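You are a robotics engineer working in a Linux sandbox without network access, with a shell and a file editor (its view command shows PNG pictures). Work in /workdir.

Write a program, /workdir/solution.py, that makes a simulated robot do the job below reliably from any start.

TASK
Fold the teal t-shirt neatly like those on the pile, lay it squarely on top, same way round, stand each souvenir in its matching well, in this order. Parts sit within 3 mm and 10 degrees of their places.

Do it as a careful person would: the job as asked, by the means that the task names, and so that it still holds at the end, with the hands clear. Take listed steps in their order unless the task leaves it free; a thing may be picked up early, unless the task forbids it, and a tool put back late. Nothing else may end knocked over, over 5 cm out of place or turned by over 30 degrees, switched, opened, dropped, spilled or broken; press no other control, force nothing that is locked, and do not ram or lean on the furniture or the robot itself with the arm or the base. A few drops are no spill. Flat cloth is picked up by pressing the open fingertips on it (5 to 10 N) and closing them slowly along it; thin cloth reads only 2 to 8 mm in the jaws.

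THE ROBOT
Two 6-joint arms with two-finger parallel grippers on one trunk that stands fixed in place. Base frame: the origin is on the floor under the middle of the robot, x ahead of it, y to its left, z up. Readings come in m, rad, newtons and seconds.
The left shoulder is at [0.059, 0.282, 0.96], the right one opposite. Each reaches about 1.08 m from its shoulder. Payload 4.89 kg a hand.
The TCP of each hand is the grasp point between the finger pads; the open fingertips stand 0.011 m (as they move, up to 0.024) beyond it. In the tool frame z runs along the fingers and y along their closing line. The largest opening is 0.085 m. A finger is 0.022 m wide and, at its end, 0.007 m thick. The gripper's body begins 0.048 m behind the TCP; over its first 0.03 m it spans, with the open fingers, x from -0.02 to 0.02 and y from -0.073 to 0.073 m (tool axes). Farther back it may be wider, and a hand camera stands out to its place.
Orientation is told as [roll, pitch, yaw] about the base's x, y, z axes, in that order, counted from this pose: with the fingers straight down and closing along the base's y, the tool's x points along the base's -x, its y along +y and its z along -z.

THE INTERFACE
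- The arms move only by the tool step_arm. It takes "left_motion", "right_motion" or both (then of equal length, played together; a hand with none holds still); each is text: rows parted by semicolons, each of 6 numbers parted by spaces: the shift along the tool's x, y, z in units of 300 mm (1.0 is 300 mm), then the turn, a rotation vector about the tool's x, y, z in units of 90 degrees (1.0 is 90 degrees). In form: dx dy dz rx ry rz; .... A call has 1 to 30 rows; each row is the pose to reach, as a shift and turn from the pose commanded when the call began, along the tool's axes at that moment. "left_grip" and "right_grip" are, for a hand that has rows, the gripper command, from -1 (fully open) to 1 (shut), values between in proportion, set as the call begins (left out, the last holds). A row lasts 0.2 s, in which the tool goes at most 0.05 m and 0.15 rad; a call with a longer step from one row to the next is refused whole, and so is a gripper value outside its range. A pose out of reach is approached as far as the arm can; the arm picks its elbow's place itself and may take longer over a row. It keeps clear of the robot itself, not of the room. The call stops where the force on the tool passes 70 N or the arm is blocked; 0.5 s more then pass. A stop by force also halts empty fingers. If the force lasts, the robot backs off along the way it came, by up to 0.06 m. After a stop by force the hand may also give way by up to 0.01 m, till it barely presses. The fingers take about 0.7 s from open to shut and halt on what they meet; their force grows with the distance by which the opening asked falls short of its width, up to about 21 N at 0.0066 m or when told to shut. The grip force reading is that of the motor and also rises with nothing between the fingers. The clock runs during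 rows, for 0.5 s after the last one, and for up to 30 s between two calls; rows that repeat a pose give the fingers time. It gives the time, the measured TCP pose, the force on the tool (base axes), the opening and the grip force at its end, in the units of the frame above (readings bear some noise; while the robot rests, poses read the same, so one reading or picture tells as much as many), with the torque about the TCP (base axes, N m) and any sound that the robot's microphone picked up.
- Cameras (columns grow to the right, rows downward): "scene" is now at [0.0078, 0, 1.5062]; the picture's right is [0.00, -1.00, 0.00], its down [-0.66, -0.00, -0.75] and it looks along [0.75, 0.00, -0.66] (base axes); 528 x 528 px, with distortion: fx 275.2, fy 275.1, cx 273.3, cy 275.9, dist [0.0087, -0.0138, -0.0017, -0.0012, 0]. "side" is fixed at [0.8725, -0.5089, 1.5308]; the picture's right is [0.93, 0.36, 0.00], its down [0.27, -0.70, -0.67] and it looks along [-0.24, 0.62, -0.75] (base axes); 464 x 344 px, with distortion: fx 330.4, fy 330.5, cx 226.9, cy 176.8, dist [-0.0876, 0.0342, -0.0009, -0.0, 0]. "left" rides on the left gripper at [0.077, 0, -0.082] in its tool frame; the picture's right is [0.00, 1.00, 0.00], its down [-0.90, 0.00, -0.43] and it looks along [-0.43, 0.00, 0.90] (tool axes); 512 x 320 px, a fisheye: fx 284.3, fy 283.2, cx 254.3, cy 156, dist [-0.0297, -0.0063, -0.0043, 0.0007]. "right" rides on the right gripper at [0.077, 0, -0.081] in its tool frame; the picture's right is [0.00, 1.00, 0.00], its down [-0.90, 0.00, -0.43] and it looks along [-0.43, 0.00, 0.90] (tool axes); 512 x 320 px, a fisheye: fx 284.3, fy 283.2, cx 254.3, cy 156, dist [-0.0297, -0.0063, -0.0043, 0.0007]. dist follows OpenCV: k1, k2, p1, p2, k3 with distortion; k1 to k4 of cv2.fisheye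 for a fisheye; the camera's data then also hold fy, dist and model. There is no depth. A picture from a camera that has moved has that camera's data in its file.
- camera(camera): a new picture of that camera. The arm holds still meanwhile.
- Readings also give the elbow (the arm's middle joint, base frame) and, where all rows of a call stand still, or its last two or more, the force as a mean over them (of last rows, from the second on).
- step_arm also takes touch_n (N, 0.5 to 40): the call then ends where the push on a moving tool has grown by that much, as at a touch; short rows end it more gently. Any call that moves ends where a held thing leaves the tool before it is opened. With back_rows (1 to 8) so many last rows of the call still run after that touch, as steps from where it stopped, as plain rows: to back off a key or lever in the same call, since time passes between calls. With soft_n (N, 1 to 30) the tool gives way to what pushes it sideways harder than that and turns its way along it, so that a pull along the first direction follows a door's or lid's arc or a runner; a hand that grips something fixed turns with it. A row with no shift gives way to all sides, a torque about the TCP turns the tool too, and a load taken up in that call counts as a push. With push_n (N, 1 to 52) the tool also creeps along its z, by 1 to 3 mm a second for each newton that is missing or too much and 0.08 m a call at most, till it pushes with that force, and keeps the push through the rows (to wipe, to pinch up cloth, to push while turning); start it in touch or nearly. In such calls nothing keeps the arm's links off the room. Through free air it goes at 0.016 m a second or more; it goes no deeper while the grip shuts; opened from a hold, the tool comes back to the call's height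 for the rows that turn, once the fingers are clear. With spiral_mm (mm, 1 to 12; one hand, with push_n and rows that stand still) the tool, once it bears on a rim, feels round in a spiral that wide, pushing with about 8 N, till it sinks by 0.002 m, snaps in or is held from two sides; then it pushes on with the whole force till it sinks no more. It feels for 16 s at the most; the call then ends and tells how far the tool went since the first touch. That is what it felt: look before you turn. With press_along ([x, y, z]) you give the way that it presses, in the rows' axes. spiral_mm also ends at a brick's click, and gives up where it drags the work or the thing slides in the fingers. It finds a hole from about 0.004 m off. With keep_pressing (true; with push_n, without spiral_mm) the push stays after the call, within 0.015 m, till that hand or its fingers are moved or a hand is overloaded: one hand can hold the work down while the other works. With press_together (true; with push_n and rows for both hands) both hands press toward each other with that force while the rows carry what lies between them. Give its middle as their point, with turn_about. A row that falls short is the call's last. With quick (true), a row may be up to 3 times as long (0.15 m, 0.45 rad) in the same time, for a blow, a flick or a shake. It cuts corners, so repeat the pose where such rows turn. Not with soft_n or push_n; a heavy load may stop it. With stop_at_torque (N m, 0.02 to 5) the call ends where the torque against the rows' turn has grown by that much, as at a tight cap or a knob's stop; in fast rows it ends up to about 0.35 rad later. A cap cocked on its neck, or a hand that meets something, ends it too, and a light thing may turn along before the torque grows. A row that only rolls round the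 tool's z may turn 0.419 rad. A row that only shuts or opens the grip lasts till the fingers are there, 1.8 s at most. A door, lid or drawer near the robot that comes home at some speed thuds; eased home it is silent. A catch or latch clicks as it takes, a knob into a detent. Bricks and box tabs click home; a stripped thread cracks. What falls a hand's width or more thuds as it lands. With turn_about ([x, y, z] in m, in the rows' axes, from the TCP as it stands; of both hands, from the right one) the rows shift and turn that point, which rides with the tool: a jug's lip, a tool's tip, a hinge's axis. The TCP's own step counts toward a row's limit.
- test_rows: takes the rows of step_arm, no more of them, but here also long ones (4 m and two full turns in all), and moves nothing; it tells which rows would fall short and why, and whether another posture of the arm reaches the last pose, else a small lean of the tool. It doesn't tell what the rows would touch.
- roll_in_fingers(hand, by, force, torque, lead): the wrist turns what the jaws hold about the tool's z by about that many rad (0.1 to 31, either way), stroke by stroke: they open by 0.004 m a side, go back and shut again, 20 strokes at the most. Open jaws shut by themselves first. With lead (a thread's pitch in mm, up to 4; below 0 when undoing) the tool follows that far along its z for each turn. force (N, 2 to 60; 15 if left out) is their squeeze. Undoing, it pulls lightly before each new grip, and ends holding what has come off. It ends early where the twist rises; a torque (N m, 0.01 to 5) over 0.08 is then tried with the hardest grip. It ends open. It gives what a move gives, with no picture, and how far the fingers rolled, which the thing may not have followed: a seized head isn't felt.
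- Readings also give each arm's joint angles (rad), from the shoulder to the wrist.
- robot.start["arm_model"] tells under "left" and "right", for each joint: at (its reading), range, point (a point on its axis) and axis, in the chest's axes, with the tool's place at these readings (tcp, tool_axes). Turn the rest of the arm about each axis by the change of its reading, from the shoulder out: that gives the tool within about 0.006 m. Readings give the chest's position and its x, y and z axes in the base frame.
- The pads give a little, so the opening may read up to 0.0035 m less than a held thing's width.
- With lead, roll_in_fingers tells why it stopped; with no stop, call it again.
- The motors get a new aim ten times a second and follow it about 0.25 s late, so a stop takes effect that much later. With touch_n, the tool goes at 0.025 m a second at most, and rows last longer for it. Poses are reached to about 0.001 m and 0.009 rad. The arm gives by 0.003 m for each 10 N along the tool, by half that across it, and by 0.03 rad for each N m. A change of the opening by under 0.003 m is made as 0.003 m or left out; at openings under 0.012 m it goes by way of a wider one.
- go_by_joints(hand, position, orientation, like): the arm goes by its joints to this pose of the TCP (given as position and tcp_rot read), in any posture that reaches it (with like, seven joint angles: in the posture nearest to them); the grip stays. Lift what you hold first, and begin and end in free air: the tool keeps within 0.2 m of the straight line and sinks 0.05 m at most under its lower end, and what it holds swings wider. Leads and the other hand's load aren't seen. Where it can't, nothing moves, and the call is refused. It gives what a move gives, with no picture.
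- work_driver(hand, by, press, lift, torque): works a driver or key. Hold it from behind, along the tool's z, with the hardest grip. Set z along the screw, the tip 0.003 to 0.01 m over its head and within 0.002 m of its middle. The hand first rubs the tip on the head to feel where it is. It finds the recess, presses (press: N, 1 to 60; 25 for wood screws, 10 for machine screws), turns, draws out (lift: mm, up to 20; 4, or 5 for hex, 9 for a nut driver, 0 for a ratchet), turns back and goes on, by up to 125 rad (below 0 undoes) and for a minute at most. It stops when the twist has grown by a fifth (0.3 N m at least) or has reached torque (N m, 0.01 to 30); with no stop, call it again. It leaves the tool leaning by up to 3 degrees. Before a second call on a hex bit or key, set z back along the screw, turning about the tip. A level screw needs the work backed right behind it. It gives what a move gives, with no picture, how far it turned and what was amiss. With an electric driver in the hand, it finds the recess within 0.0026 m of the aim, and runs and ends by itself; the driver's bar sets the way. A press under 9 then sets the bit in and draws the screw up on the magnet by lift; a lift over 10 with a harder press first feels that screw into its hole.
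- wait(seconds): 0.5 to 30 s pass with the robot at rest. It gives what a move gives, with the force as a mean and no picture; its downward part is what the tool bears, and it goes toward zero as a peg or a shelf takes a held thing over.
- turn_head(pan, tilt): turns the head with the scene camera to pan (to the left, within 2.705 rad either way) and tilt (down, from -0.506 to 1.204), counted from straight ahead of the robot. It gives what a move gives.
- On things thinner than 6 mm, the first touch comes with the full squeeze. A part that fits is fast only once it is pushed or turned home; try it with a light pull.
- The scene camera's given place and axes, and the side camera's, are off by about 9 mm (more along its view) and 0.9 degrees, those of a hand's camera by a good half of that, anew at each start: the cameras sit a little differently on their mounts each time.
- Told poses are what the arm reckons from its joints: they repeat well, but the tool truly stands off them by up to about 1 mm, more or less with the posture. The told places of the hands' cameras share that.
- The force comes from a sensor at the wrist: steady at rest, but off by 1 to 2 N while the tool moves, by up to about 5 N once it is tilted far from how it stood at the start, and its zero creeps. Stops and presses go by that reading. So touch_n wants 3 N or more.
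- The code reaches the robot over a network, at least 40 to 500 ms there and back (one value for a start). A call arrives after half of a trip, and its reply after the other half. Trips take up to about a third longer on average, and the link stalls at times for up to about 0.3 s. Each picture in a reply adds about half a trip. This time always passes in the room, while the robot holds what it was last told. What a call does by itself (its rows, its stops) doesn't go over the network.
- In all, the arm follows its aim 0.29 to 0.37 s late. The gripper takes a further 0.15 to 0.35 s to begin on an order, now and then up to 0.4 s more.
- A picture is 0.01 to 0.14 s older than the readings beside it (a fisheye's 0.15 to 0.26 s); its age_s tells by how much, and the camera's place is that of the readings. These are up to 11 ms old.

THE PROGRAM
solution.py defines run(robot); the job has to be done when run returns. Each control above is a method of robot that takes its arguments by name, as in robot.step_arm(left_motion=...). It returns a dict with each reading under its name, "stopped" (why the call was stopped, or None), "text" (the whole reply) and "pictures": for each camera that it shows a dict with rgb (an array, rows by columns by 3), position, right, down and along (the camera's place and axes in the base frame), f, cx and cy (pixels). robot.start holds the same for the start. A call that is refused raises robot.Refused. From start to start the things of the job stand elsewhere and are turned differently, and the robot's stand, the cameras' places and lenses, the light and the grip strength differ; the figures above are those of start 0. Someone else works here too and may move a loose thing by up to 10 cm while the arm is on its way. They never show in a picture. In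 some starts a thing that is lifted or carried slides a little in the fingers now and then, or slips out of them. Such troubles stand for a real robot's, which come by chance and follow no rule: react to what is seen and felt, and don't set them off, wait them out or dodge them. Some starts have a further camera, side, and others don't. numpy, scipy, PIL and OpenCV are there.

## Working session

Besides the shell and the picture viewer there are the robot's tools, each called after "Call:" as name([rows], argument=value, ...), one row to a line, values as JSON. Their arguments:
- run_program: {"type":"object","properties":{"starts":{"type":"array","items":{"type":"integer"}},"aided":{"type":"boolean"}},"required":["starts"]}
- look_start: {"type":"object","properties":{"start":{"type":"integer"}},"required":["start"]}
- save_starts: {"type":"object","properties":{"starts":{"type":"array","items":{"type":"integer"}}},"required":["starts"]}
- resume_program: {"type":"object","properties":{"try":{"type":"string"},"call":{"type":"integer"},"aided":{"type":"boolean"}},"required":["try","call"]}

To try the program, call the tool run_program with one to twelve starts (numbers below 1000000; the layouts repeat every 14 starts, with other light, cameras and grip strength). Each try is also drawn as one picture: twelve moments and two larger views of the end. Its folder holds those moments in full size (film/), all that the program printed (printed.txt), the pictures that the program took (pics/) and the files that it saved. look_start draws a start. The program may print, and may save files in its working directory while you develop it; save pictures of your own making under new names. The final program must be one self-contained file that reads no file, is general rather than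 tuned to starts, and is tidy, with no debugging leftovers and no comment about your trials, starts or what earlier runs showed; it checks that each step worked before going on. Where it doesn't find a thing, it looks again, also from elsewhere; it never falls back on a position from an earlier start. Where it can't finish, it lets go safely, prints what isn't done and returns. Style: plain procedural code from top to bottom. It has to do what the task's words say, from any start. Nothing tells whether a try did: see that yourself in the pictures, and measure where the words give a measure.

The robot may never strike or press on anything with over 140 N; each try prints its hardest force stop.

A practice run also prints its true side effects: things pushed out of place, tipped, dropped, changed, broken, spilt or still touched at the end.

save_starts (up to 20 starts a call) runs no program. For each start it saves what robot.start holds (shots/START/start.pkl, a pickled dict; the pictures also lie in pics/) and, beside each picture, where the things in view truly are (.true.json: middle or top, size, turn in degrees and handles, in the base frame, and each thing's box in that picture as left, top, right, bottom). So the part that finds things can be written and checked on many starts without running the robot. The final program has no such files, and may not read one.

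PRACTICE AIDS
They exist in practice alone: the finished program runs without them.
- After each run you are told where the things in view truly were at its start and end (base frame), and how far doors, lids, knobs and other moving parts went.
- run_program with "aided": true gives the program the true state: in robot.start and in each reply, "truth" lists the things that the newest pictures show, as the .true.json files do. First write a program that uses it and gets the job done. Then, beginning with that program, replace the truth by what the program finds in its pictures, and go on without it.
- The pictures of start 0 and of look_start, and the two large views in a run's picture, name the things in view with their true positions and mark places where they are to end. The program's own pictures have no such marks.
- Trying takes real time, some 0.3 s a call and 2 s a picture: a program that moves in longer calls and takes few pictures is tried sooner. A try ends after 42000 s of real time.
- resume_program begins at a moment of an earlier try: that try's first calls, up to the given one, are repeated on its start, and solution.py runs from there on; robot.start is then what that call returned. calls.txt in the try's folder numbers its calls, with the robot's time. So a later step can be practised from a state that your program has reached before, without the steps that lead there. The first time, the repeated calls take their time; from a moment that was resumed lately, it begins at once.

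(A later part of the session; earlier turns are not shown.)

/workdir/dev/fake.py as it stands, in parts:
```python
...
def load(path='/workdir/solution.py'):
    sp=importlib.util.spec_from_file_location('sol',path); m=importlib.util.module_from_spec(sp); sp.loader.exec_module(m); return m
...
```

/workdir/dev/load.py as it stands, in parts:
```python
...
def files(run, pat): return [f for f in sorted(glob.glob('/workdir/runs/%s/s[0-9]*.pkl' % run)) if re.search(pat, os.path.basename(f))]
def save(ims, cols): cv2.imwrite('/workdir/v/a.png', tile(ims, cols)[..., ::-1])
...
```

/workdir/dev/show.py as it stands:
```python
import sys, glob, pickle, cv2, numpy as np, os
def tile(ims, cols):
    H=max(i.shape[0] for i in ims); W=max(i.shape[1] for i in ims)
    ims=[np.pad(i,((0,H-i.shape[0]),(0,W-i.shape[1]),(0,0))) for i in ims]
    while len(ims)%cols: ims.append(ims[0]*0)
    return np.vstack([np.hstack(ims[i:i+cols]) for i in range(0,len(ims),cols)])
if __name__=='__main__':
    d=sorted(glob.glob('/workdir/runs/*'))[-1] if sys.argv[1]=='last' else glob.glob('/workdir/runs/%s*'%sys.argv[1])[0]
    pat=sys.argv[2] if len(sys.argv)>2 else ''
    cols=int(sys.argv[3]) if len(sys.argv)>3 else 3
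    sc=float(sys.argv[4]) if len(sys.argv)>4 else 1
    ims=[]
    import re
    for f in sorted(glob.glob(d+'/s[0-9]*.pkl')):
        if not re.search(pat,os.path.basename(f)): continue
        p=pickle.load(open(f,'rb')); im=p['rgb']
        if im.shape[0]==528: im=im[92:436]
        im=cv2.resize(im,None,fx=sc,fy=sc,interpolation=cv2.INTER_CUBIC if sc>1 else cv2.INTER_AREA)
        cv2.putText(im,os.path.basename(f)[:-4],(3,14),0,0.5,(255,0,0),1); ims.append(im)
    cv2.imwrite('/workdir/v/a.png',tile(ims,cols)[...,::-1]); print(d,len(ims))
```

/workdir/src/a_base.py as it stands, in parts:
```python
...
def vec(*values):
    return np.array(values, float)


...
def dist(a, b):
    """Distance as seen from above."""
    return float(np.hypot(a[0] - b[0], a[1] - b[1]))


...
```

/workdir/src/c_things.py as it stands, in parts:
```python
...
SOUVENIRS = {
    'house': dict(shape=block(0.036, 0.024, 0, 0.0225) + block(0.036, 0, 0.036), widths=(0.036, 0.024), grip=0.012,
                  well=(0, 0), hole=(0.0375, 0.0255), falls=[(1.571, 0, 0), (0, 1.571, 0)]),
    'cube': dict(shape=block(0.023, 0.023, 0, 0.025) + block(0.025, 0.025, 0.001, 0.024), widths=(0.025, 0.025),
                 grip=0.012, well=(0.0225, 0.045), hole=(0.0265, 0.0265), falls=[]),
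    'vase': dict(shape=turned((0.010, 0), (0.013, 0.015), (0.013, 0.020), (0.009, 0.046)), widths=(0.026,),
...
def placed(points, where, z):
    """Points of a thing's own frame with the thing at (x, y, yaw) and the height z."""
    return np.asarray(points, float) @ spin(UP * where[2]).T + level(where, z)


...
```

```bash
cd /workdir && cat src/f_cloth.py src/g_fold.py
```

```text
# ---------------------------------------------------------------- seeing and holding cloth

MIDDLE = -0.02
WORK_AREA = (0.46, 1.16, -0.34, 0.4)


def cloth_points(pictures, box=WORK_AREA, z=TABLE + 0.003):
    """The places that the shirt covers, each judged by the picture that sees it best."""
    votes = 0
    for picture in pictures:
        bare = (np.abs(picture['red']) < 0.15) & (np.abs(picture['blue']) < 0.25) & (picture['light'] > -1.0)
        view, places = top_view(picture, teal(picture) - 1.0 * bare, box, 0.002, z)
        votes = votes + view / np.linalg.norm(places - picture['position'], axis=-1) ** 6
    patches = blobs(morph(morph(votes > 0, cv2.MORPH_CLOSE, 3), cv2.MORPH_OPEN, 3), 100)
    if not patches:
        raise Setback('the shirt is not in view')
    return places[binary_fill_holes(patches[0])] * [1, 1, 0]


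def look_at_cloth(x=0.78, y=MIDDLE):
    """Pictures from both hands, side by side above a place."""
    travel({hand: within_reach(hand, (vec(x, y + SIDE[hand] * 0.15, 1.07), down(-SIDE[hand] * np.pi / 2, -0.08)))
            for hand in HANDS}, settle=2)
    return [photo(hand) for hand in HANDS]


def corner(points, way):
    """The cloth's farthest tip along a direction, and the direction from there into the cloth."""
    apart = np.linalg.norm(points - points[np.argmax(points @ way)], axis=1)
    tip = points[(apart < 0.015) & (points @ way > (points @ way).max() - 0.002)].mean(axis=0)
    return tip, unit(points[apart < 0.045].mean(axis=0) - tip)


def holds(hand):
    return 0.0008 < opening(hand) < 0.02


def tips(hand):
    p, axes = aim(hand)
    return p + axes[:, 2] * tip_depth(0)


def pinch_pose(hand, spot, across, gap, least=0.0):
    """The pose with the open fingertips on a spot, closing across a direction as nearly as the arm's reach allows."""
    out = outward(hand, spot)
    for share, tilt in product((1, 0.7, 0.4, 0), np.arange(least, 0.9, 0.04)):
        yaw = out + wrap(bearing(across) - out, np.pi) * share
        tip = level(spot, TABLE + 0.011 * np.sin(tilt)) + heading(yaw) * min(0.03 * tilt, 0.007)
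        p, axes = tips_at(tip, down(yaw, tilt), gap)
        if reachable(hand, p, axes) and reachable(hand, p + UP * 0.04, axes):
            return p, axes
    raise Setback('the shirt is out of reach')


def hover(poses, gap):
    above = {hand: (p + UP * 0.04, axes) for hand, (p, axes) in poses.items()}
    if not travel(above, 0.85, {hand: gap for hand in poses}, settle=2):
        raise Setback('the arms were held up')


def pinch(poses):
    """From just above, press the open fingertips on the cloth, close them and lift. Returns the hands that missed."""
    free = {hand: force(hand)[2] for hand in poses}
    move({hand: [(p + UP * z, axes) for z in (0.012, 0.004, -0.0007)] for hand, (p, axes) in poses.items()}, 0.15, settle=1)
    for _ in range(4):
        push = {hand: force(hand)[2] - free[hand] for hand in poses}
        log('press', np.array(list(push.values())), np.array([1000 * (aim(h)[0][2] - poses[h][0][2]) for h in push]))  #D
        if all(5 < value < 11 for value in push.values()):
            break
        move({hand: (aim(hand)[0] + UP * (push[hand] - 7.5) * 0.00035, aim(hand)[1]) for hand in poses}, settle=1)
    for rows in (3, 2, 2):
        grip({hand: 0.0 for hand in poses}, rows)
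        log('closed', {h: (opening(h), float(force(h)[2]), state['reading'][h + '_gripper_force']) for h in poses})  #D
        if all(opening(hand) < 0.007 for hand in poses):
            break
    move({hand: (aim(hand)[0] + UP * 0.015, aim(hand)[1]) for hand in poses}, 0.1)
    log('lifted', {h: opening(h) for h in poses})  #D
    return [hand for hand in poses if not holds(hand)]


def pinch_corners(corners, bite=0.014, gap=0.045):
    """Pinch tips of the cloth (hand -> tip and inward direction), each after a look from close by."""
    for attempt in range(3):
        hover({hand: pinch_pose(hand, tip + inward * bite, inward, gap) for hand, (tip, inward) in corners.items()}, gap)
        poses = {}
        for hand, (tip, inward) in corners.items():
            box = tip[0] - 0.07, tip[0] + 0.07, tip[1] - 0.07, tip[1] + 0.07
            tip = corner(cloth_points([photo(hand)], box), -inward)[0]
            log('corner', hand, corners[hand][0], tip, inward); true_corner(tip)  #D
            corners[hand] = tip, inward
            poses[hand] = pinch_pose(hand, tip + inward * (bite + 0.005 * attempt), inward, gap)
        corners = {hand: corners[hand] for hand in pinch(poses)}
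        if not corners:
            return
    raise Setback('cannot pinch the shirt')


def tipped(hand, tip, axes):
    """The pose with the shut fingertips at a place, tilted away from the arm's base as far as the reach needs."""
    for _ in range(20):
        if posture(hand, *tips_at(tip, axes))[0] > 0.803:
            axes = spin(heading(outward(hand, tip) - np.pi / 2) * 0.03) @ axes
    return tips_at(tip, axes)


def held_at(hand, tip, yaw, tilt):
    """The pose with the shut fingertips at a place, tilted at least so far and as far as the reach needs."""
    while tilt < 1.3 and posture(hand, *tips_at(tip, down(yaw, tilt)))[0] > 0.803:
        tilt += 0.03
    return tips_at(tip, down(yaw, tilt))


def both(x, height, width, inward, tilt, y=MIDDLE):
    """Poses of both hands abreast, turned toward each other."""
    return {hand: held_at(hand, vec(x, y + SIDE[hand] * width / 2, TABLE + height), -SIDE[hand] * inward, tilt) for hand in HANDS}


def haul(steps, speed=0.22, settle=0):
    """Move hands that hold cloth through steps (hand -> pose), and check that they still hold it."""
    done = move({hand: [step[hand] for step in steps] for hand in steps[0]}, speed, 0.7, settle=settle)
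    if not all(holds(hand) for hand in steps[0]):
        raise Setback('the shirt slipped out')
    if not done:
        raise Setback('the arms were held up')


def release(hands, gap=0.04):
    """Open the fingers and lift them off the cloth."""
    grip({hand: gap for hand in hands}, 2)
    move({hand: (aim(hand)[0] + UP * 0.03 - aim(hand)[1][:, 2] * 0.03, aim(hand)[1]) for hand in hands}, 0.15)


def draw_taut(x, height, least, most, inward, tilt):
    """Hold the shirt up and draw the hands apart till it pulls. Returns a width with a little slack."""
    haul([both(x, height, least, inward, tilt)], settle=2)
    log('before taut', least, force('left'), force('right'))  #D
    move(both(x, height, most, inward, tilt), 0.025, touch_n=3)
    log('taut', dist(tips('left'), tips('right')), force('left'), force('right'), opening('left'), opening('right'))  #D
    return dist(tips('left'), tips('right')) - 0.012


def lay_away(length, end, width, inward):
    """Lay the shirt, hanging so long, on the table while the hands move away to x = end."""
    start = end - length - 0.03
    haul([both(start, length + 0.04, width, inward, 0.6)], settle=3)
    haul([both(start + length * share, length * (1 - share) + 0.03, width, inward, 0.6 - 0.3 * share) for share in (0, 0.5, 0.8, 1)]
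         + [both(end, 0.014, width, inward, 0.3)], 0.2)


# ---------------------------------------------------------------- opening the shirt out

def pick_up(ways):
    """Pinch with the right hand the first tip of the shirt that it reaches, looking along these headings."""
    points = cloth_points(look_at_cloth(y=-0.1), (0.5, 1.16, -0.4, 0.4))
    for way in ways:
        tip, inward = corner(points, heading(way))
        if dist(tip, arm_base('right')) < 1.0 and tip[0] > state['near'] + 0.02:
            make_way('right')
            return pinch_corners({'right': (tip, inward)}, 0.02)
    raise Setback('the shirt is out of reach')


def string_out():
    """Hang the shirt from the right hand and lay it from right to left like a rope. Returns its two ends."""
    make_way('right')
    lift = held_at('right', level(tips('right'), TABLE + 0.25), 0.6, 0.5)
    haul([{'right': lift}, {'right': held_at('right', vec(0.78, -0.29, TABLE + 0.62), 0.6, 0.9)}], 0.24, settle=4)
    rope = [(vec(0.78, -0.29, 0.57), 0.9), (vec(0.81, -0.03, 0.3), 0.7), (vec(0.83, 0.22, 0.04), 0.4), (vec(0.83, 0.25, 0.014), 0.4)]
    haul([{'right': held_at('right', tip + UP * TABLE, 0.7, tilt)} for tip, tilt in rope], 0.24)
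    release(['right'])
    travel({'right': (vec(0.78, MIDDLE - 0.15, 1.07), down(1.2))})
    points = cloth_points(look_at_cloth())
    return {'left': corner(points, LEFT), 'right': corner(points, heading(-1.15))}


def near_corners(points):
    return {hand: corner(points, unit(LEFT * SIDE[hand] - AHEAD)) for hand in HANDS}


def shows_hem(points):
    """Whether the cloth ends toward the robot in a straight edge between two square corners, as wide as the hem."""
    left, right = (tip for tip, _ in near_corners(points).values())
    across, half = unit(left - right), dist(left, right) / 2
    aside, inward = np.abs((points - (left + right) / 2) @ across), (points - left) @ np.cross(across, UP)
    band = inward < 0.13
    inside = band & (inward > -0.02) & (aside < half + 0.035)
    filled, stray = (inside & (aside < half)).sum() * 0.002 ** 2 / (0.26 * half), (band & ~inside).sum() * 0.002 ** 2
    log('hem?', 2 * half, filled, stray * 1e4)  #D
    return 0.14 < half < 0.185 and filled > 0.9 and stray < 0.0009


def shows_print(pictures, corners):
    """Whether the shirt, spread out with its hem at these corners, lies face up."""
    left, right = (tip for tip, _ in corners.values())
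    across = unit(left - right)
    aside, inward = np.mgrid[-0.08:0.08:0.002, 0.19:0.33:0.002][..., None]
    places = level((left + right) / 2, TABLE + 0.004) + aside * across + inward * np.cross(across, UP)
    for picture in pictures:
        pixels = project(picture, places)
        red = sample(picture['rgb'][..., 0], pixels)
        if np.mean((red > 2.2 * np.median(red) + 20) & (sample(picture['blue'], pixels) > 0.2)) > 0.006:
            return True
    return False


def take_hem(side):
    """Lift the shirt by its tip on this side, lay it out by two tips till its hem shows, and hold it up by the hem.

    Returns how far apart the hands are.
    """
    pick_up(side * np.radians([90, 135, 180, -135, -90]))
    corners = string_out()
    for _ in range(3):
        apart = dist(corners['left'][0], corners['right'][0])
        log('tips', apart)  #D
        pinch_corners(corners, 0.018)
        width = draw_taut(0.78, 0.39, min(apart, 0.53) - 0.03, 0.58, 1.0, 0.5)
        if width < 0.42:
            break
        DEV['tag'] = 'spread'  #D
        lay_away(0.35, state['near'] + 0.42, width, 0.6)
        release(HANDS)
        pictures = look_at_cloth()
        points = cloth_points(pictures)
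        corners = near_corners(points)
        if shows_hem(points):
            if not shows_print(pictures, corners):
                raise Setback('the shirt lies the wrong way up')
            apart = dist(corners['left'][0], corners['right'][0])
            DEV['tag'] = 'hem'  #D
            pinch_corners(corners)
            haul([both(0.76, 0.25, apart - 0.035, 0.7, 0.4)])
            return draw_taut(0.7, 0.53, apart - 0.035, 0.34, 0.7, 0.7)
        other = min(HANDS, key=lambda hand: (corners[hand][0] - LEFT * MIDDLE) @ (LEFT * SIDE[hand] - AHEAD))
        corners[other] = corner(points, LEFT * SIDE[other])
    raise Setback('the shirt stays tangled')


def put_down():
    """Lower whatever the hands hold onto the middle of the table and let go."""
    hands = [hand for hand in HANDS if holds(hand)]
    steps = [both(0.8, height, 0.26, 0.6, 0.6) for height in (0.35, 0.05)]
    if hands:
        move({hand: [raised(hand, aim(hand), TABLE + 0.35)] + [step[hand] for step in steps] for hand in hands})
    release(HANDS)


# ---------------------------------------------------------------- folding

SHIRT_LENGTH = 0.48


def swing(start, end, rise):
    """Points that carry a flap from one place to another: up in a quarter circle, across and gently down."""
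    way, rise = unit(level(end - start, 0)), min(rise, dist(start, end) / 2)
    climb = [start + (way * (1 - np.cos(angle)) + UP * np.sin(angle)) * rise for angle in np.radians([30, 60, 90])]
    return climb + [level(end - way * rise, start[2] + rise), end]


def lay_face_down(width):
    """Draw the shirt, held by its hem, over the table's edge, so that it lies on its face with the collar toward the robot."""
    near = state['near']
    end = near + SHIRT_LENGTH - 0.035
    haul([both(near - 0.07, height, width, 0.5, 0.6) for height in (0.53, 0.36)], settle=2)
    way = (near + 0.12, 0.3, 0.6), (end - 0.13, 0.14, 0.45), (end, 0.03, 0.3), (end, 0.014, 0.3)
    haul([both(x, height, width, 0.5, tilt) for x, height, tilt in way], 0.2)
    release(HANDS)


def find_neck(points, along):
    """The middle between the two peaks of the neck, at the end of the cloth from which `along` leads away."""
    left = np.cross(UP, along)
    up, aside = points @ along, points @ left
    places = np.arange(aside.min(), aside.max(), 0.002)
    edge = np.array([up[np.abs(aside - place) < 0.002].min(initial=2.0) for place in places])
    offsets, fits = np.arange(-0.072, 0.073, 0.002), []
    for middle, half, slope in product(places[edge < up.min() + 0.03], (0.046, 0.051, 0.056), np.arange(-0.2, 0.21, 0.04)):
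        neckline = np.interp(np.abs(offsets) - half, (-0.05, -0.02, 0, 0.013, 0.03), (0.008, 0.006, 0, 0.013, 0.022))
        rest = np.interp(middle + offsets, places, edge, 2.0, 2.0) - neckline - slope * offsets
        fits.append((np.minimum(np.abs(rest - np.median(rest)), 0.008).mean(), middle, np.median(rest)))
    _, middle, end = min(fits)
    return along * end + left * middle


def shirt_axis(points):
    """The direction from the neck to the hem of the shirt that lies spread out."""
    far = np.percentile(points[:, 0], 99)
    rows = [points[np.abs(points[:, 0] - far + back) < 0.004] for back in np.arange(0.05, 0.23, 0.02)]
    middles = [vec(row[:, 0].mean(), (row[:, 1].min() + row[:, 1].max()) / 2, 0) for row in rows if len(row)]
    return unit(vec(1, np.polyfit(*np.array(middles + [find_neck(points, AHEAD)] * 3).T[:2], 1)[0], 0))


def turn_in(spots, ends, outwards, gap):
    """Pinch one side of the shirt at spots (hand -> place) and swing it inward to the given ends."""
    side = np.sign(outwards[1])
    poses = {hand: pinch_pose(hand, spot, heading(-side * 0.55), gap, 0.4) if SIDE[hand] == side
             else pinch_pose(hand, spot, heading(side * 0.7), gap, 0.56) for hand, spot in spots.items()}
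    if len(spots) == 1:
        make_way(*spots)
    # The hand from the other side comes in low, under its partner's forearm.
    hover({hand: (p + (UP * 0.035 - outwards * 0.18) * (SIDE[hand] != side), axes) for hand, (p, axes) in poses.items()}, gap)
    move({hand: (p + UP * 0.04, axes) for hand, (p, axes) in poses.items()}, settle=2)
    missed = pinch(poses)
    if not missed:
        steps = [{} for _ in range(5)]
        for hand, spot in spots.items():
            way = swing(level(spot, TABLE + 0.004), level(ends[hand], TABLE + 0.016), 0.06)
            for step, tip, share in zip(steps, way, (0.4, 0.8, 1, 1, 1)):
                step[hand] = tipped(hand, tip, spin(np.cross(UP, outwards) * 0.25 * share * (SIDE[hand] == side)) @ poses[hand][1])
        haul(steps, 0.15)
    release(spots, 0.03)
    for hand in spots:
        if SIDE[hand] != side:
            move({hand: (vec(0.74, MIDDLE - side * 0.15, 0.9), aim(hand)[1])}, 0.35)
    return not missed


def fold_side(points, neck, along, hand, bite, gap):
    """Turn one side of the shirt in: that side's hand takes the hem's corner, the other one the sleeve."""
    outwards = np.cross(UP, along) * SIDE[hand]
    up, out = (points - neck) @ along, (points - neck) @ outwards
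    tip, inward = corner(points[up < 0.27], outwards)
    spots = {OTHER[hand]: tip + inward * (bite + 0.006)}
    if out[up > 0.33].max() > 0.125:
        height = up[out > out[up > up.max() - 0.08].max() - 0.04].max() - 0.035
        spots[hand] = neck + along * height + outwards * (out[np.abs(up - height) < 0.01].max() - bite)
    ends = {}
    for holder, spot in spots.items():
        line, pull = (0.1 - bite, 0) if holder == hand else (0.122 - bite / 2, 0.015)
        ends[holder] = spot - outwards * 2 * ((spot - neck) @ outwards - line) - along * pull
    log('side', hand, {h: np.round([(s - neck) @ along, (s - neck) @ outwards, (ends[h] - neck) @ outwards], 3).tolist() for h, s in spots.items()})  #D
    return turn_in(spots, ends, outwards, gap)


def fold_sides():
    """Turn both sides in, so that the shirt becomes a strip. Returns the places that it covers, its neck and its axis."""
    points = cloth_points(look_at_cloth())
    along, bite, gap = shirt_axis(points), 0.014, 0.045
    if DEV['small']: bite, gap = 0.003, 0.03  #D
    for turns in range(5):
        neck = find_neck(points, along)
        up, aside = (points - neck) @ along, (points - neck) @ np.cross(UP, along)
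        hand = max(HANDS, key=lambda hand: (aside * SIDE[hand]).max())
        log('frame', neck, along, 'length', up.max(), 'widths', [[int(1000 * f(aside[np.abs(up - u) < 0.005])) for f in (np.min, np.max)] for u in (0.06, 0.14, 0.22, 0.3, 0.37)])  #D
        if np.abs(aside).max() < 0.135 or turns == 4:
            break
        if not fold_side(points, neck, along, hand, bite, gap):
            bite, gap = bite + 0.004, gap + 0.006
        points = cloth_points(look_at_cloth(), z=TABLE + 0.008)
    return points, neck, along


def fold_half(points, neck, along):
    """Bring the strip's hem over to the collar."""
    left = np.cross(UP, along)
    up, aside = (points - neck) @ along, (points - neck) @ left
    short, inside, gap, turn = 0.04, 0.008, 0.036, 0.6
    if DEV['diagonal']: short, inside, gap, turn = 0.032, 0.024, 0.04, np.interp(neck[0], (0.58, 0.63), (1.25, 0.9))  #D
    height = min(np.percentile(up, 99.5) - short, (1.02 - neck[0]) / along[0])
    row = aside[np.abs(up - height) < 0.01]
    spots = {hand: neck + along * height + left * SIDE[hand] * ((row * SIDE[hand]).max() - inside) for hand in HANDS}
    poses = {hand: pinch_pose(hand, spot, heading(-SIDE[hand] * turn), gap, 0.4) for hand, spot in spots.items()}
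    log('half', neck, along, 'length', up.max(), height, row.min(), row.max(), [pose[1][:, 2].round(2).tolist() for pose in poses.values()])  #D
    hover(poses, gap)
    if pinch(poses):
        raise Setback('cannot pinch the hem')
    shift = -along * 2 * (height - 0.24) - left * (row.max() + row.min()) / 2
    ways = {hand: swing(level(spot, TABLE + 0.008), level(spot + shift, TABLE + 0.03), 0.075) for hand, spot in spots.items()}
    haul([{hand: tipped(hand, ways[hand][k], poses[hand][1]) for hand in HANDS} for k in range(5)], 0.16)
    release(HANDS, 0.03)


def packet_fold(points):
    """The middle of the packet's fold, which is its far edge, the yaw square to it, and its length."""
    middle = np.median(points[:, 1])
    edge = np.array([(y, points[np.abs(points[:, 1] - y) < 0.003, 0].max()) for y in middle + np.linspace(-0.07, 0.07, 15)])
    ahead = heading(-np.arctan(np.polyfit(*edge.T, 1)[0]))
    far, left = np.mean(edge @ ahead[1::-1]), np.cross(UP, ahead)
    right_end, left_end = np.percentile((points @ left)[points @ ahead > far - 0.04], (0.5, 99.5))
    return ahead * far + left * (left_end + right_end) / 2, bearing(ahead), left_end - right_end


def holding_fold(middle, yaw, tilt, half, gap=0.0):
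    """Poses of both hands at the ends of the packet's fold."""
    turn = spin(UP * yaw) @ spin(-LEFT * tilt)
    return {hand: tips_at(middle + heading(yaw + np.pi / 2) * SIDE[hand] * half, turn @ down(-SIDE[hand] * np.pi / 2, 0.3), gap)
            for hand in HANDS}


def over_pile(pile, half, *way):
    """Steps of both hands with the fold, given as distance ahead of the pile's middle, height over it and tilt."""
    return [holding_fold(placed(vec(ahead, 0.005, height), pile, PILE_TOP), pile[2], tilt, half) for ahead, height, tilt in way]


LAYING = ((0.0, 0.26, 0.7), (0.135, 0.26, 1.1), (0.135, 0.21, 1.1), (0.03, 0.125, 0.95), (-0.062, 0.035, 0.85),
          (-0.092, 0.015, 0.85))


def ready_for_packet(pile):
    """Whether the pile at (x, y, yaw) lies on the table, clear of the packet and within reach of both hands."""
    corners = placed(block(0.225, 0.206, 0), pile, 0)
    return (corners[:, 0].min() > state['near'] - 0.015 and corners[:, 1].max() < state['border']
            and all(reachable(hand, *step[hand], 0.809) for step in over_pile(pile, 0.085, *LAYING) for hand in HANDS))


def fetch_pile():
    """Push the pile to where both hands reach it."""
    state.setdefault('home', look_at_pile())
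    for _ in range(5):
        here = state['pile']
        if ready_for_packet(here):
            return
        goals = [vec(x, state['border'] - gap - 0.1125 * np.sin(yaw) - 0.103 * np.cos(yaw), yaw)
                 for x, gap, yaw in product(np.arange(0.7, 0.87, 0.02), (0.022, 0.04), np.arange(0.0, 0.6, 0.1))]
        goals = [goal for goal in goals if all(ready_for_packet(goal + slack) for slack in (vec(0.012, -0.01, 0), vec(-0.025, 0.008, 0.13)))]
        if not goals:
            break
        shove_pile(sorted(goals, key=lambda goal: abs(wrap(bearing(goal - here) - (goal[2] + here[2] + np.pi) / 2))
                          + 0.08 * abs(goal[2] - here[2]) / dist(goal, here))[:12])
    raise Setback('cannot bring the pile within reach')


def lay_on_pile(points):
    """Take the packet by the ends of its fold and lay it on the pile, collar side up."""
    fold, yaw, width = packet_fold(points)
    log('packet', fold, yaw, width, 'neck', spin(-UP * yaw) @ (find_neck(points, heading(yaw)) - fold))  #D
    half, back = min(width / 2 - 0.02, 0.1), -heading(yaw)
    poses = holding_fold(level(fold + back * 0.006, TABLE + 0.004), yaw, 0, half, 0.055)
    hover(poses, 0.055)
    if pinch(poses):
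        raise Setback('cannot pinch the fold')
    haul([holding_fold(level(fold + back * way, TABLE + height), yaw, 0, half)
          for way, height in ((0.02, 0.08), (0.08, 0.2), (0.1, 0.28))], 0.15)
    views('hang')  #D
    steps = over_pile(state['pile'], half, *LAYING)
    haul(steps[:2], 0.15, settle=5)
    haul(steps[2:], 0.12)
    grip({hand: 0.03 for hand in HANDS}, 2)
    steps = over_pile(state['pile'], half, (-0.132, 0.025, 0.85)) + over_pile(state['pile'], half + 0.05, (-0.152, 0.1, 0.6))
    move({hand: [step[hand] for step in steps] for hand in HANDS}, 0.12)
    state['top'], state['border'] = PILE_TOP + 0.025, 0.2
```

```bash
cd /workdir && ls runs/019_start22 | head -100 | tr '\n' ' '; echo; awk '/== seat-pawn/,/== seat-tower/' runs/019_start22/log.txt | cut -c1-260; cat dev/onpile.py; cat dev/sideview.py; cat dev/load.py
```

```text
calls.txt film film.png log.txt pics printed.txt s001_ready_left.pkl s002_ready_right.pkl s003_ready_scene.pkl s004_ready_left.pkl s005_ready_right.pkl s006_ready_left.pkl s007_ready_left.pkl s008_clear_left.pkl s009_clear_left.pkl s010_clear_left.pkl s011_clear_left.pkl s012_clear_left.pkl s013_clear_left.pkl s014_clear_left.pkl s015_clear_left.pkl s016_clear_left.pkl s017_clear_left.pkl s018_rope_left.pkl s019_rope_right.pkl s020_rope_right.pkl s021_rope_left.pkl s022_rope_right.pkl s023_rope_left.pkl s024_rope_right.pkl s025_spread_left.pkl s026_spread_right.pkl s027_hem_left.pkl s028_hem_right.pkl s029_sides_left.pkl s030_sides_right.pkl s031_sides_left.pkl s032_sides_right.pkl s033_sides_left.pkl s034_sides_right.pkl s035_half_left.pkl s036_half_right.pkl s037_fetch_right.pkl s038_fetch_right.pkl s039_fetch_right.pkl s040_lay-hang_scene.pkl s041_lay-hang_side.pkl s042_result_right.pkl s043_result-result_scene.pkl s044_result-result_side.pkl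 s045_return_right.pkl s046_stand_left.pkl s047_stand_left.pkl s048_seat-house_left.pkl s049_seat-house_left.pkl s050_seat-house_left.pkl s051_seat-house_left.pkl s052_seat-house_left.pkl s053_seat-cube_left.pkl s054_seat-cube_left.pkl s055_seat-cube_left.pkl s056_seat-cube_left.pkl s057_seat-vase_left.pkl s058_seat-vase_left.pkl s059_seat-vase_left.pkl s060_seat-vase_left.pkl s061_seat-pawn_left.pkl s062_seat-pawn_left.pkl s063_seat-pawn_left.pkl s064_seat-pawn_left.pkl s065_seat-pawn_left.pkl s066_seat-tower_left.pkl s067_seat-tower_left.pkl s068_seat-tower_left.pkl s069_seat-tower_left.pkl s070_seat-tower_left.pkl solution.py 
[388.4|5925] == seat-pawn
[388.4|5925] plan pawn left 1.2725 tilt [0, 0] [0.8027, 0.1359, 6.2292] True
[391.2|5934]   see pawn [0.6202, 0.4531, -0.0504] err [-0.8, 1.1] 28.1 tilt 0 misfit 0.25 
[396.8|5946] took pawn 0.0196 [-0.6, -0.7, 0.5]
[400.2|5959] stand wells ['pawn', 'tower']
[400.2|5959]   see stand [0.8221, 0.0899, 6.223] err [0.1, 1.9] -0.4 tilt 0
[403.7|5970]    !! False stopped in row 4 (left hand): the force on the tool changed by as much as was asked; the c []
[403.7|5970] insert pawn above 0.0062 [-0.4, -0.4, 0.2]
[403.7|5971]   true pawn [0.0001, 0.0019, 0.776] 58.0 -3.0 tilt 0 in tool [0.0, 0.0003, 0.0264]
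[414.3|6012]    !! False stopped in row 3 (left hand): it sank and bears again, or is held from two sides; the comm ['the left tool went since the first touch: [0.0011, -0.0047, -0.0052]']
[414.3|6012] spiral pawn above 0.0009 [0.0006, -0.0049, 0.0009] [-0.8, -0.5, 1.6]
[414.3|6014]   true pawn [-0.0017, -0.0035, 0.772] 58.0 -4.0 tilt 13 in tool [0.0017, -0.0002, 0.0251]
[417.4|6028] seated? pawn 0.0034 1.094
[417.4|6028] == seat-tower
"""onpile.py RUNS [pattern]: final top views in the pile's frame with the pile's rectangle"""
exec(open('/workdir/dev/load.py').read())
ims=[]
for r in sys.argv[1].split(','):
  for d in sorted(glob.glob('/workdir/runs/'+r),key=lambda d:(d.split('_start')[0],int(d.split('start')[-1]))):
    run=os.path.basename(d); fs=files(run,(sys.argv[2] if len(sys.argv)>2 else 'result')+'_right')
    if not fs: continue
    L=[l for l in open(d+'/log.txt') if 'see pile' in l]
    before=[l for l in open(d+'/log.txt').read().split('== lay\n')[0].split('\n') if 'see pile' in l][-1]
    w=np.array(eval(re.search(r'pile (\[.*?\])',before).group(1))); m=re.search(r'err (\[.*?\]) (\S+)',before)
    if m: w=w-np.r_[np.array(eval(m.group(1)))/1000,np.radians(float(m.group(2)))]
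    p=load_look([fs[0]])[0]; step=0.001
    a,b=np.mgrid[0.19:-0.19:-step,0.17:-0.17:-step]
    uv=project(p,placed(np.stack([a,b,0*a],-1),w,0.79)).astype(np.float32)
    im=np.clip(cv2.remap(p['rgb'],uv[...,0],uv[...,1],cv2.INTER_CUBIC)*1.25,0,255).astype(np.uint8)
    P=lambda x,y:(int((0.17-y)/step),int((0.19-x)/step))
    cv2.rectangle(im,P(0.122,0.1075),P(-0.122,-0.1075),(255,255,255),1); cv2.rectangle(im,P(0.137,0.1225),P(-0.137,-0.1225),(255,0,0),1)
    T=p['T'].get('t-shirt'); out=[]
    if T:
        for i,c in enumerate(T['own_corners']+[T['neck']]):
            q=spin(-UP*w[2])@(np.array(c)-level(w,0)); out.append(q.round(3).tolist()); cv2.putText(im,'0123n'[i],tuple(np.array(P(*q[:2]))+(-4,4)),0,0.45,(255,0,255),1)
        print(run,'h0',out[0],'h1',out[1],'n',out[4],'top',T['top_z'])
    cv2.putText(im,run,(3,12),0,0.45,(255,0,0),1); ims.append(im)
save(ims,4)
"""sideview.py RUNS PATTERN [size]: crops round the shirt in the saved scene and side pictures"""
exec(open('/workdir/dev/load.py').read())
ims=[]; half=float(sys.argv[3]) if len(sys.argv)>3 else 0.2
for r in sys.argv[1].split(','):
  for d in sorted(glob.glob('/workdir/runs/'+r),key=lambda d:(d.split('_start')[0],int(d.split('start')[-1]))):
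    run=os.path.basename(d)
    for f in files(run,sys.argv[2]):
        p=load_look([f])[0]; T=p['T'].get('t-shirt')
        if not T: continue
        c=np.array(T['centre']); u,v=project(p,c); s=int(half*p['f']/np.linalg.norm(c-p['position']))
        im=cv2.getRectSubPix(p['rgb'],(2*s,2*s),(float(u),float(v))); im=cv2.resize(im,(300,300),interpolation=cv2.INTER_CUBIC)
        im=np.clip(im*1.25,0,255).astype(np.uint8); cv2.putText(im,run[3:]+os.path.basename(f)[4:-4],(3,12),0,0.42,(255,0,0),1); ims.append(im)
save(ims,6); print(len(ims))
"""exec the src sections into one namespace for offline tests"""
import glob, pickle, os, sys, json, re, time
sys.path.insert(0, '/workdir/dev')
from show import tile
for f in sorted(glob.glob('/workdir/src/[a-y]_*.py')): exec(compile(open(f).read(), f, 'exec'))
def log(*a): pass
def reset(): state.update(mount={}, table_colour={}, seated=[], due=[], heap=[])
def tool_of(st, h):
    r, p, y = st[h + '_tcp_rot']; return np.array(st[h + '_position']), down(y, -p, r)
def pic(f):
    p = pickle.load(open(f, 'rb')); cam = f[:-4].split('_')[-1]
    q = prepared(cam, dict(p), tool_of(p['state'], cam) if cam in HANDS else None); q['cam'] = cam; q['file'] = f
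    q['T'] = {t['name'].split()[-1] if 'folded' not in t['name'] else 'pile': t for t in (p.get('truth') or [])[::-1]}
    return q
def files(run, pat): return [f for f in sorted(glob.glob('/workdir/runs/%s/s[0-9]*.pkl' % run)) if re.search(pat, os.path.basename(f))]
def save(ims, cols): cv2.imwrite('/workdir/v/a.png', tile(ims, cols)[..., ::-1])
np.set_printoptions(precision=4, suppress=True, linewidth=170)
reset()
def fused(ps, box, step=0.002, z=TABLE + 0.003):
    """colour top view from the best picture per place; x up, y left"""
    best = out = None
    for p in ps:
        ch = [top_view(p, p['rgb'][..., c], box, step, z) for c in range(3)]; places = ch[0][1]
        im = np.stack([c[0] for c in ch], -1)
        w = top_view(p, ~own_fingers(p) * 1.0, box, step, z)[0] ** 4 / np.linalg.norm(places - p['position'], axis=-1)
        if best is None: best, out = w, im
        else: out = np.where((w > best)[..., None], im, out); best = np.maximum(best, w)
    return np.ascontiguousarray(np.clip(out[::-1, ::-1] * 1.15, 0, 255).astype(np.uint8))
def px(p, box, step=0.002): return int((box[3] - p[1]) / step), int((box[1] - p[0]) / step)
def looks(run, pat):
    """pairs of pictures taken by look_at_cloth"""
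    fs = files(run, pat + '_(left|right)'); out = []
    for a, b in zip(fs, fs[1:]):
        if a.endswith('left.pkl') and b.endswith('right.pkl') and int(os.path.basename(b)[1:4]) == int(os.path.basename(a)[1:4]) + 1:
            if pickle.load(open(a, 'rb'))['state']['left_position'][2] > 1.0: out.append((a, b))
    return out
def load_look(pair):
    reset(); ps = []
    for f in pair:
        state['mount'] = pickle.load(open(f, 'rb'))['mount']; ps.append(pic(f))
    return ps
def drawn(ps, box, step=0.002, label=''):
    im = fused(ps, box, step); T = ps[-1]['T'].get('t-shirt') or ps[0]['T'].get('t-shirt')
    if T and 'own_corners' in T:
        for i, c in enumerate(T['own_corners'] + [T['neck']]): cv2.putText(im, '0123n'[i], tuple(np.array(px(c, box, step)) + (-4, 4)), 0, 0.4, (255, 0, 255), 1)
    cv2.putText(im, label or ps[0]['file'].split('start')[-1][:-9], (3, 12), 0, 0.42, (255, 0, 0), 1)
    return im
```

```bash
cd /workdir && for s in 16 17 18 19 20 21 22 23 24 25 26 27; do echo "--- $s"; grep -E '\]  *(true|insert|spiral|seated\?)|\] (insert|spiral|seated)' runs/019_start$s/log.txt | cut -d']' -f2- | cut -c1-150 | grep -E 'seated|spiral'; done
```

```text
--- 16
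 spiral house above -0.0006 [0.0007, -0.0015, -0.0006] [0.1, 0.8, 1.6]
 seated? house 0.0013 0.995
 seated? cube 0.0007 0.9608
 seated? vase 0.0007 0.9696
 seated? pawn 0.0 0.8544
 spiral tower above -0.0002 [-0.003, 0.0024, -0.0002] [0.9, 0.4, 1.4]
 seated? tower 0.0021 1.0109
--- 17
 spiral house above -0.0001 [-0.0, -0.0028, -0.0001] [0.3, -0.2, 1.4]
 seated? house 0.0026 0.9903
 spiral cube above -0.0016 [-0.0026, 0.0008, -0.0016] [1.1, -0.1, 1.4]
 seated? cube 0.0006 0.9368
 seated? vase 0.0 0.9691
 seated? pawn 0.0 0.8624
 seated? tower 0.0014 1.0693
--- 18
 spiral house above 0.0006 [-0.0019, -0.0015, 0.0006] [0.1, -0.6, 1.2]
 seated? house 0.0013 0.9608
 seated? cube 0.0 0.9455
 seated? vase 0.0 0.9602
 seated? pawn 0.0 0.8925
 seated? tower 0.0007 1.0116
--- 19
 spiral house above 0.0 [-0.0016, 0.0005, 0.0] [0.6, 0.5, 1.4]
 seated? house 0.001 1.0287
 spiral cube above 0.003 [0.0006, 0.0023, 0.003] [0.5, 0.6, 1.2]
 seated? cube 0.0014 0.9358
 seated? vase 0.0 0.9658
 spiral pawn above 0.0002 [0.0009, -0.0046, 0.0002] [-0.3, 0.8, 1.0]
 seated? pawn 0.0038 0.8821
 seated? pawn 0.0036 0.8758
 seated? pawn 0.0035 0.87
 seated? tower 0.0007 1.0204
--- 20
 spiral house above 0.0002 [0.0006, -0.0014, 0.0002] [0.4, -0.3, 0.5]
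 seated? house 0.0014 1.0093
 spiral cube above -0.0006 [0.0031, 0.0013, -0.0006] [-0.2, -0.4, 1.2]
 seated? cube 0.0007 0.9037
 seated? vase 0.0 0.9318
 seated? pawn 0.0007 0.857
 seated? tower 0.0007 0.9791
--- 21
 spiral house above 0.0007 [-0.0023, 0.0011, 0.0007] [-0.3, 0.5, -0.1]
 seated? house 0.0019 1.0183
 seated? cube 0.0 0.9717
 seated? vase 0.0012 0.9726
 seated? pawn 0.0 0.7865
 spiral tower above -0.0003 [-0.0026, -0.0002, -0.0003] [-0.4, 0.6, 1.4]
 seated? tower 0.0007 0.9607
--- 22
 spiral house above 0.0003 [-0.003, 0.0007, 0.0003] [-0.7, 0.4, -0.2]
 seated? house 0.0013 0.9696
 seated? cube 0.0 0.9529
 seated? vase 0.0 0.9221
 spiral pawn above 0.0009 [0.0006, -0.0049, 0.0009] [-0.8, -0.5, 1.6]
 seated? pawn 0.0034 1.094
 spiral tower above -0.0004 [-0.0014, 0.0, -0.0004] [-0.4, 0.1, 1.3]
 seated? tower 0.0029 0.9863
--- 23
 seated? house 0.0006 0.9917
 seated? cube 0.0006 0.9259
 seated? vase 0.0007 0.9247
 spiral pawn above -0.0001 [0.0006, 0.0008, -0.0001] [-1.5, -0.4, 0.7]
 seated? pawn 0.0 0.9044
 seated? tower 0.0007 1.0215
--- 24
 spiral house above 0.0016 [-0.0026, -0.0002, 0.0016] [0.0, 0.5, 1.2]
 seated? house 0.0007 1.001
 spiral cube above -0.0005 [0.0013, 0.0009, -0.0005] [-0.2, 0.2, 0.3]
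 seated? cube 0.0013 0.8884
 seated? vase 0.0 0.9514
 seated? pawn 0.0 0.7863
 spiral tower above -0.0 [-0.0008, -0.0015, -0.0] [0.2, 0.6, 0.6]
 seated? tower 0.0007 0.9439
--- 25
 spiral house above -0.0002 [-0.0023, 0.002, -0.0002] [0.4, -0.2, 1.1]
 seated? house 0.0007 1.0236
 spiral cube above -0.0002 [0.0001, -0.0012, -0.0002] [0.5, -0.1, 1.5]
 seated? cube 0.0 0.9593
 seated? vase 0.0006 0.972
 seated? pawn 0.0007 0.7749
 spiral tower above -0.0009 [-0.0019, 0.0008, -0.0009] [0.2, -0.4, 1.3]
 seated? tower 0.0007 0.625
--- 26
 spiral house above 0.0008 [0.0006, -0.0037, 0.0008] [-0.2, 0.2, 0.8]
 seated? house 0.0034 1.0137
 spiral cube above 0.0005 [-0.0006, 0.0019, 0.0005] [0.1, 0.1, 1.2]
 seated? cube 0.0013 0.9587
 seated? vase 0.0007 0.9735
 seated? pawn 0.0 0.9236
 seated? tower 0.0007 1.0424
--- 27
 spiral house above -0.0017 [0.0021, 0.0016, -0.0017] [-0.4, 0.4, 1.3]
 seated? house 0.002 0.9958
 seated? cube 0.0007 0.9523
 seated? vase 0.0 0.9006
 seated? pawn 0.0 0.8435
 spiral tower above 0.0001 [-0.0022, -0.0011, 0.0001] [-0.4, 0.2, 1.3]
 seated? tower 0.0026 1.0026
```

```bash
cd /workdir && cat > dev/seats.py <<'EOF'
"""seats.py RUNS: true offsets of the souvenirs in their wells in the last pictures"""
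exec(open('/workdir/dev/load.py').read())
for r in sys.argv[1].split(','):
  for d in sorted(glob.glob('/workdir/runs/'+r),key=lambda d:(d.split('_start')[0],int(d.split('start')[-1]))):
    run=os.path.basename(d); fs=files(run,'seat-'); T={}
    for f in fs[-3:]:
        p=pickle.load(open(f,'rb')); T.update({t['name'].split()[-1]:t for t in p.get('truth') or []})
    if 'stand' not in T: continue
    s=T['stand']; out=[]
    for n in SOUVENIRS:
        if n in T:
            t=T[n]; w=placed(vec(*SOUVENIRS[n]['well'],0),vec(*s['centre'][:2],np.radians(s['yaw'])),0)
            out.append('%s %.1f z%.0f t%s'%(n,1000*dist(w,t['centre']),1000*(t['centre'][2]-0.74),t.get('tilt')))
    print(run,' | '.join(out))
EOF
python3 dev/seats.py '018_*,019_*'; awk '/== seat-pawn/,/== seat-tower/' runs/019_start19/log.txt | cut -c1-200
```

```text
018_start0 house 0.0 z26 t0 | cube 1.7 z20 t0 | vase 1.4 z31 t0 | pawn 1.7 z30 t0 | tower 0.5 z35 t0
018_start1 house 0.0 z26 t0 | cube 0.7 z20 t0 | vase 0.7 z31 t0 | pawn 0.8 z30 t0 | tower 1.1 z35 t0
018_start2 house 1.0 z26 t0 | cube 1.2 z20 t0 | vase 0.8 z31 t0 | pawn 1.5 z30 t0 | tower 1.1 z35 t0
018_start3 house 0.0 z26 t0 | cube 0.8 z20 t0 | vase 0.8 z31 t0 | pawn 1.2 z30 t0 | tower 0.8 z35 t0
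018_start4 house 0.0 z26 t0 | cube 1.0 z20 t0 | vase 0.6 z31 t0 | pawn 1.2 z30 t0 | tower 0.8 z35 t0
018_start5 house 0.0 z26 t0 | cube 1.3 z20 t0 | vase 1.2 z31 t180 | pawn 0.9 z30 t0 | tower 0.8 z35 t0
018_start6 house 0.0 z26 t0 | cube 2.0 z20 t0 | vase 3.2 z31 t0 | pawn 2.4 z30 t0 | tower 0.8 z35 t0
018_start7 house 1.0 z26 t0 | cube 2.1 z20 t0 | vase 2.9 z31 t0 | pawn 1.0 z30 t0 | tower 0.2 z35 t0
018_start8 house 0.0 z26 t0 | cube 2.2 z20 t0 | vase 2.2 z31 t0 | pawn 0.2 z30 t0 | tower 1.8 z35 t0
018_start9 house 0.0 z26 t0 | cube 1.1 z20 t0 | vase 1.3 z31 t0 | pawn 0.6 z30 t0 | tower 1.2 z35 t0
018_start10 house 1.4 z26 t0 | cube 1.6 z20 t0 | vase 2.6 z31 t0 | pawn 1.3 z30 t0 | tower 0.7 z35 t0
018_start11 house 1.0 z26 t0 | cube 2.4 z20 t0 | vase 2.6 z31 t0 | pawn 1.6 z30 t0 | tower 1.4 z35 t0
019_start16 house 1.0 z26 t0 | cube 2.0 z20 t0 | vase 1.4 z31 t0 | pawn 1.4 z30 t0 | tower 0.2 z35 t0
019_start17 house 0.0 z26 t0 | cube 1.8 z20 t0 | vase 2.0 z31 t0 | pawn 1.2 z30 t0 | tower 1.2 z35 t0
019_start18 house 0.0 z26 t0 | cube 1.6 z20 t0 | vase 1.3 z31 t0 | pawn 0.7 z30 t0 | tower 0.7 z35 t0
019_start19 house 0.0 z26 t0 | cube 2.7 z20 t0 | vase 2.0 z31 t0 | pawn 1.6 z30 t0 | tower 0.7 z35 t0
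019_start20 house 1.0 z26 t0 | cube 2.3 z20 t0 | vase 0.8 z31 t0 | pawn 1.8 z30 t0 | tower 0.9 z35 t0
019_start21 house 1.0 z26 t0 | cube 2.0 z20 t0 | vase 0.6 z31 t0 | pawn 0.7 z30 t0 | tower 1.1 z35 t0
019_start22 house 1.4 z26 t0 | cube 2.4 z20 t0 | vase 0.8 z31 t0 | pawn 3.5 z32 t14 | tower 0.7 z35 t0
019_start23 house 0.0 z26 t0 | cube 1.9 z20 t0 | vase 2.7 z31 t0 | pawn 1.8 z30 t0 | tower 1.7 z35 t0
019_start24 house 1.0 z26 t0 | cube 2.1 z20 t0 | vase 2.1 z31 t0 | pawn 1.1 z30 t0 | tower 0.7 z35 t0
019_start25 house 0.0 z26 t0 | cube 1.5 z20 t0 | vase 1.0 z31 t0 | pawn 1.0 z30 t0 | tower 0.7 z35 t0
019_start26 house 1.4 z26 t0 | cube 0.8 z20 t0 | vase 2.1 z31 t0 | pawn 1.1 z30 t0 | tower 2.0 z35 t0
019_start27 house 1.0 z26 t0 | cube 1.2 z20 t0 | vase 2.1 z31 t0 | pawn 1.1 z30 t0 | tower 0.8 z35 t0
[445.8|6427] == seat-pawn
[445.8|6427] plan pawn left 1.1293 tilt [9, 9] [0.9647, 0.1716, 7.4439] True
[448.2|6432]   see pawn [0.6122, 0.4134, 0.155] err [-0.8, 2.4] -38.1 tilt 0 misfit 0.23 
[453.6|6442] took pawn 0.0196 [0.2, 0.6, 0.2]
[457.1|6453] stand wells ['pawn']
[457.1|6453]   see stand [0.9193, 0.1934, 3.7708] err [-1.7, 0.4] 0.1 tilt 0
[460.6|6460]    !! False stopped in row 4 (left hand): the force on the tool changed by as much as was asked; the c []
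[460.6|6460] insert pawn above 0.0062 [-0.8, 0.8, 1.6]
[460.6|6461]   true pawn [0.0013, -0.0008, 0.776] -75.0 -144.0 tilt 1 in tool [-0.0002, -0.0005, 0.0282]
[467.4|6477]    !! False stopped in row 3 (left hand): it sank and bears again, or is held from two sides; the comm ['the left tool went since the first touch: [0.0, -0.0047, -0.0059]']
[467.4|6477] spiral pawn above 0.0002 [0.0009, -0.0046, 0.0002] [-0.3, 0.8, 1.0]
[467.4|6478]   true pawn [-0.0002, -0.001, 0.77] -76.0 -145.0 tilt 0 in tool [-0.0006, 0.0004, 0.0282]
[470.5|6483] seated? pawn 0.0038 0.8821
[470.5|6483] seated? pawn 0.0036 0.8758
[470.5|6483] seated? pawn 0.0035 0.87
[470.5|6483] == seat-tower
```

```bash
cd /workdir && cat > /tmp/v.py <<'EOF'
exec(open('/workdir/dev/load.py').read())
ims=[]
for f in files('019_start22','s06[2-9]|s070'):
    p=pickle.load(open(f,'rb')); im=p['rgb'].copy(); cv2.putText(im,os.path.basename(f),(3,12),0,0.45,(255,0,0),1); ims.append(im)
save(ims,3)
EOF
python3 /tmp/v.py
```

```text
(no output)
```

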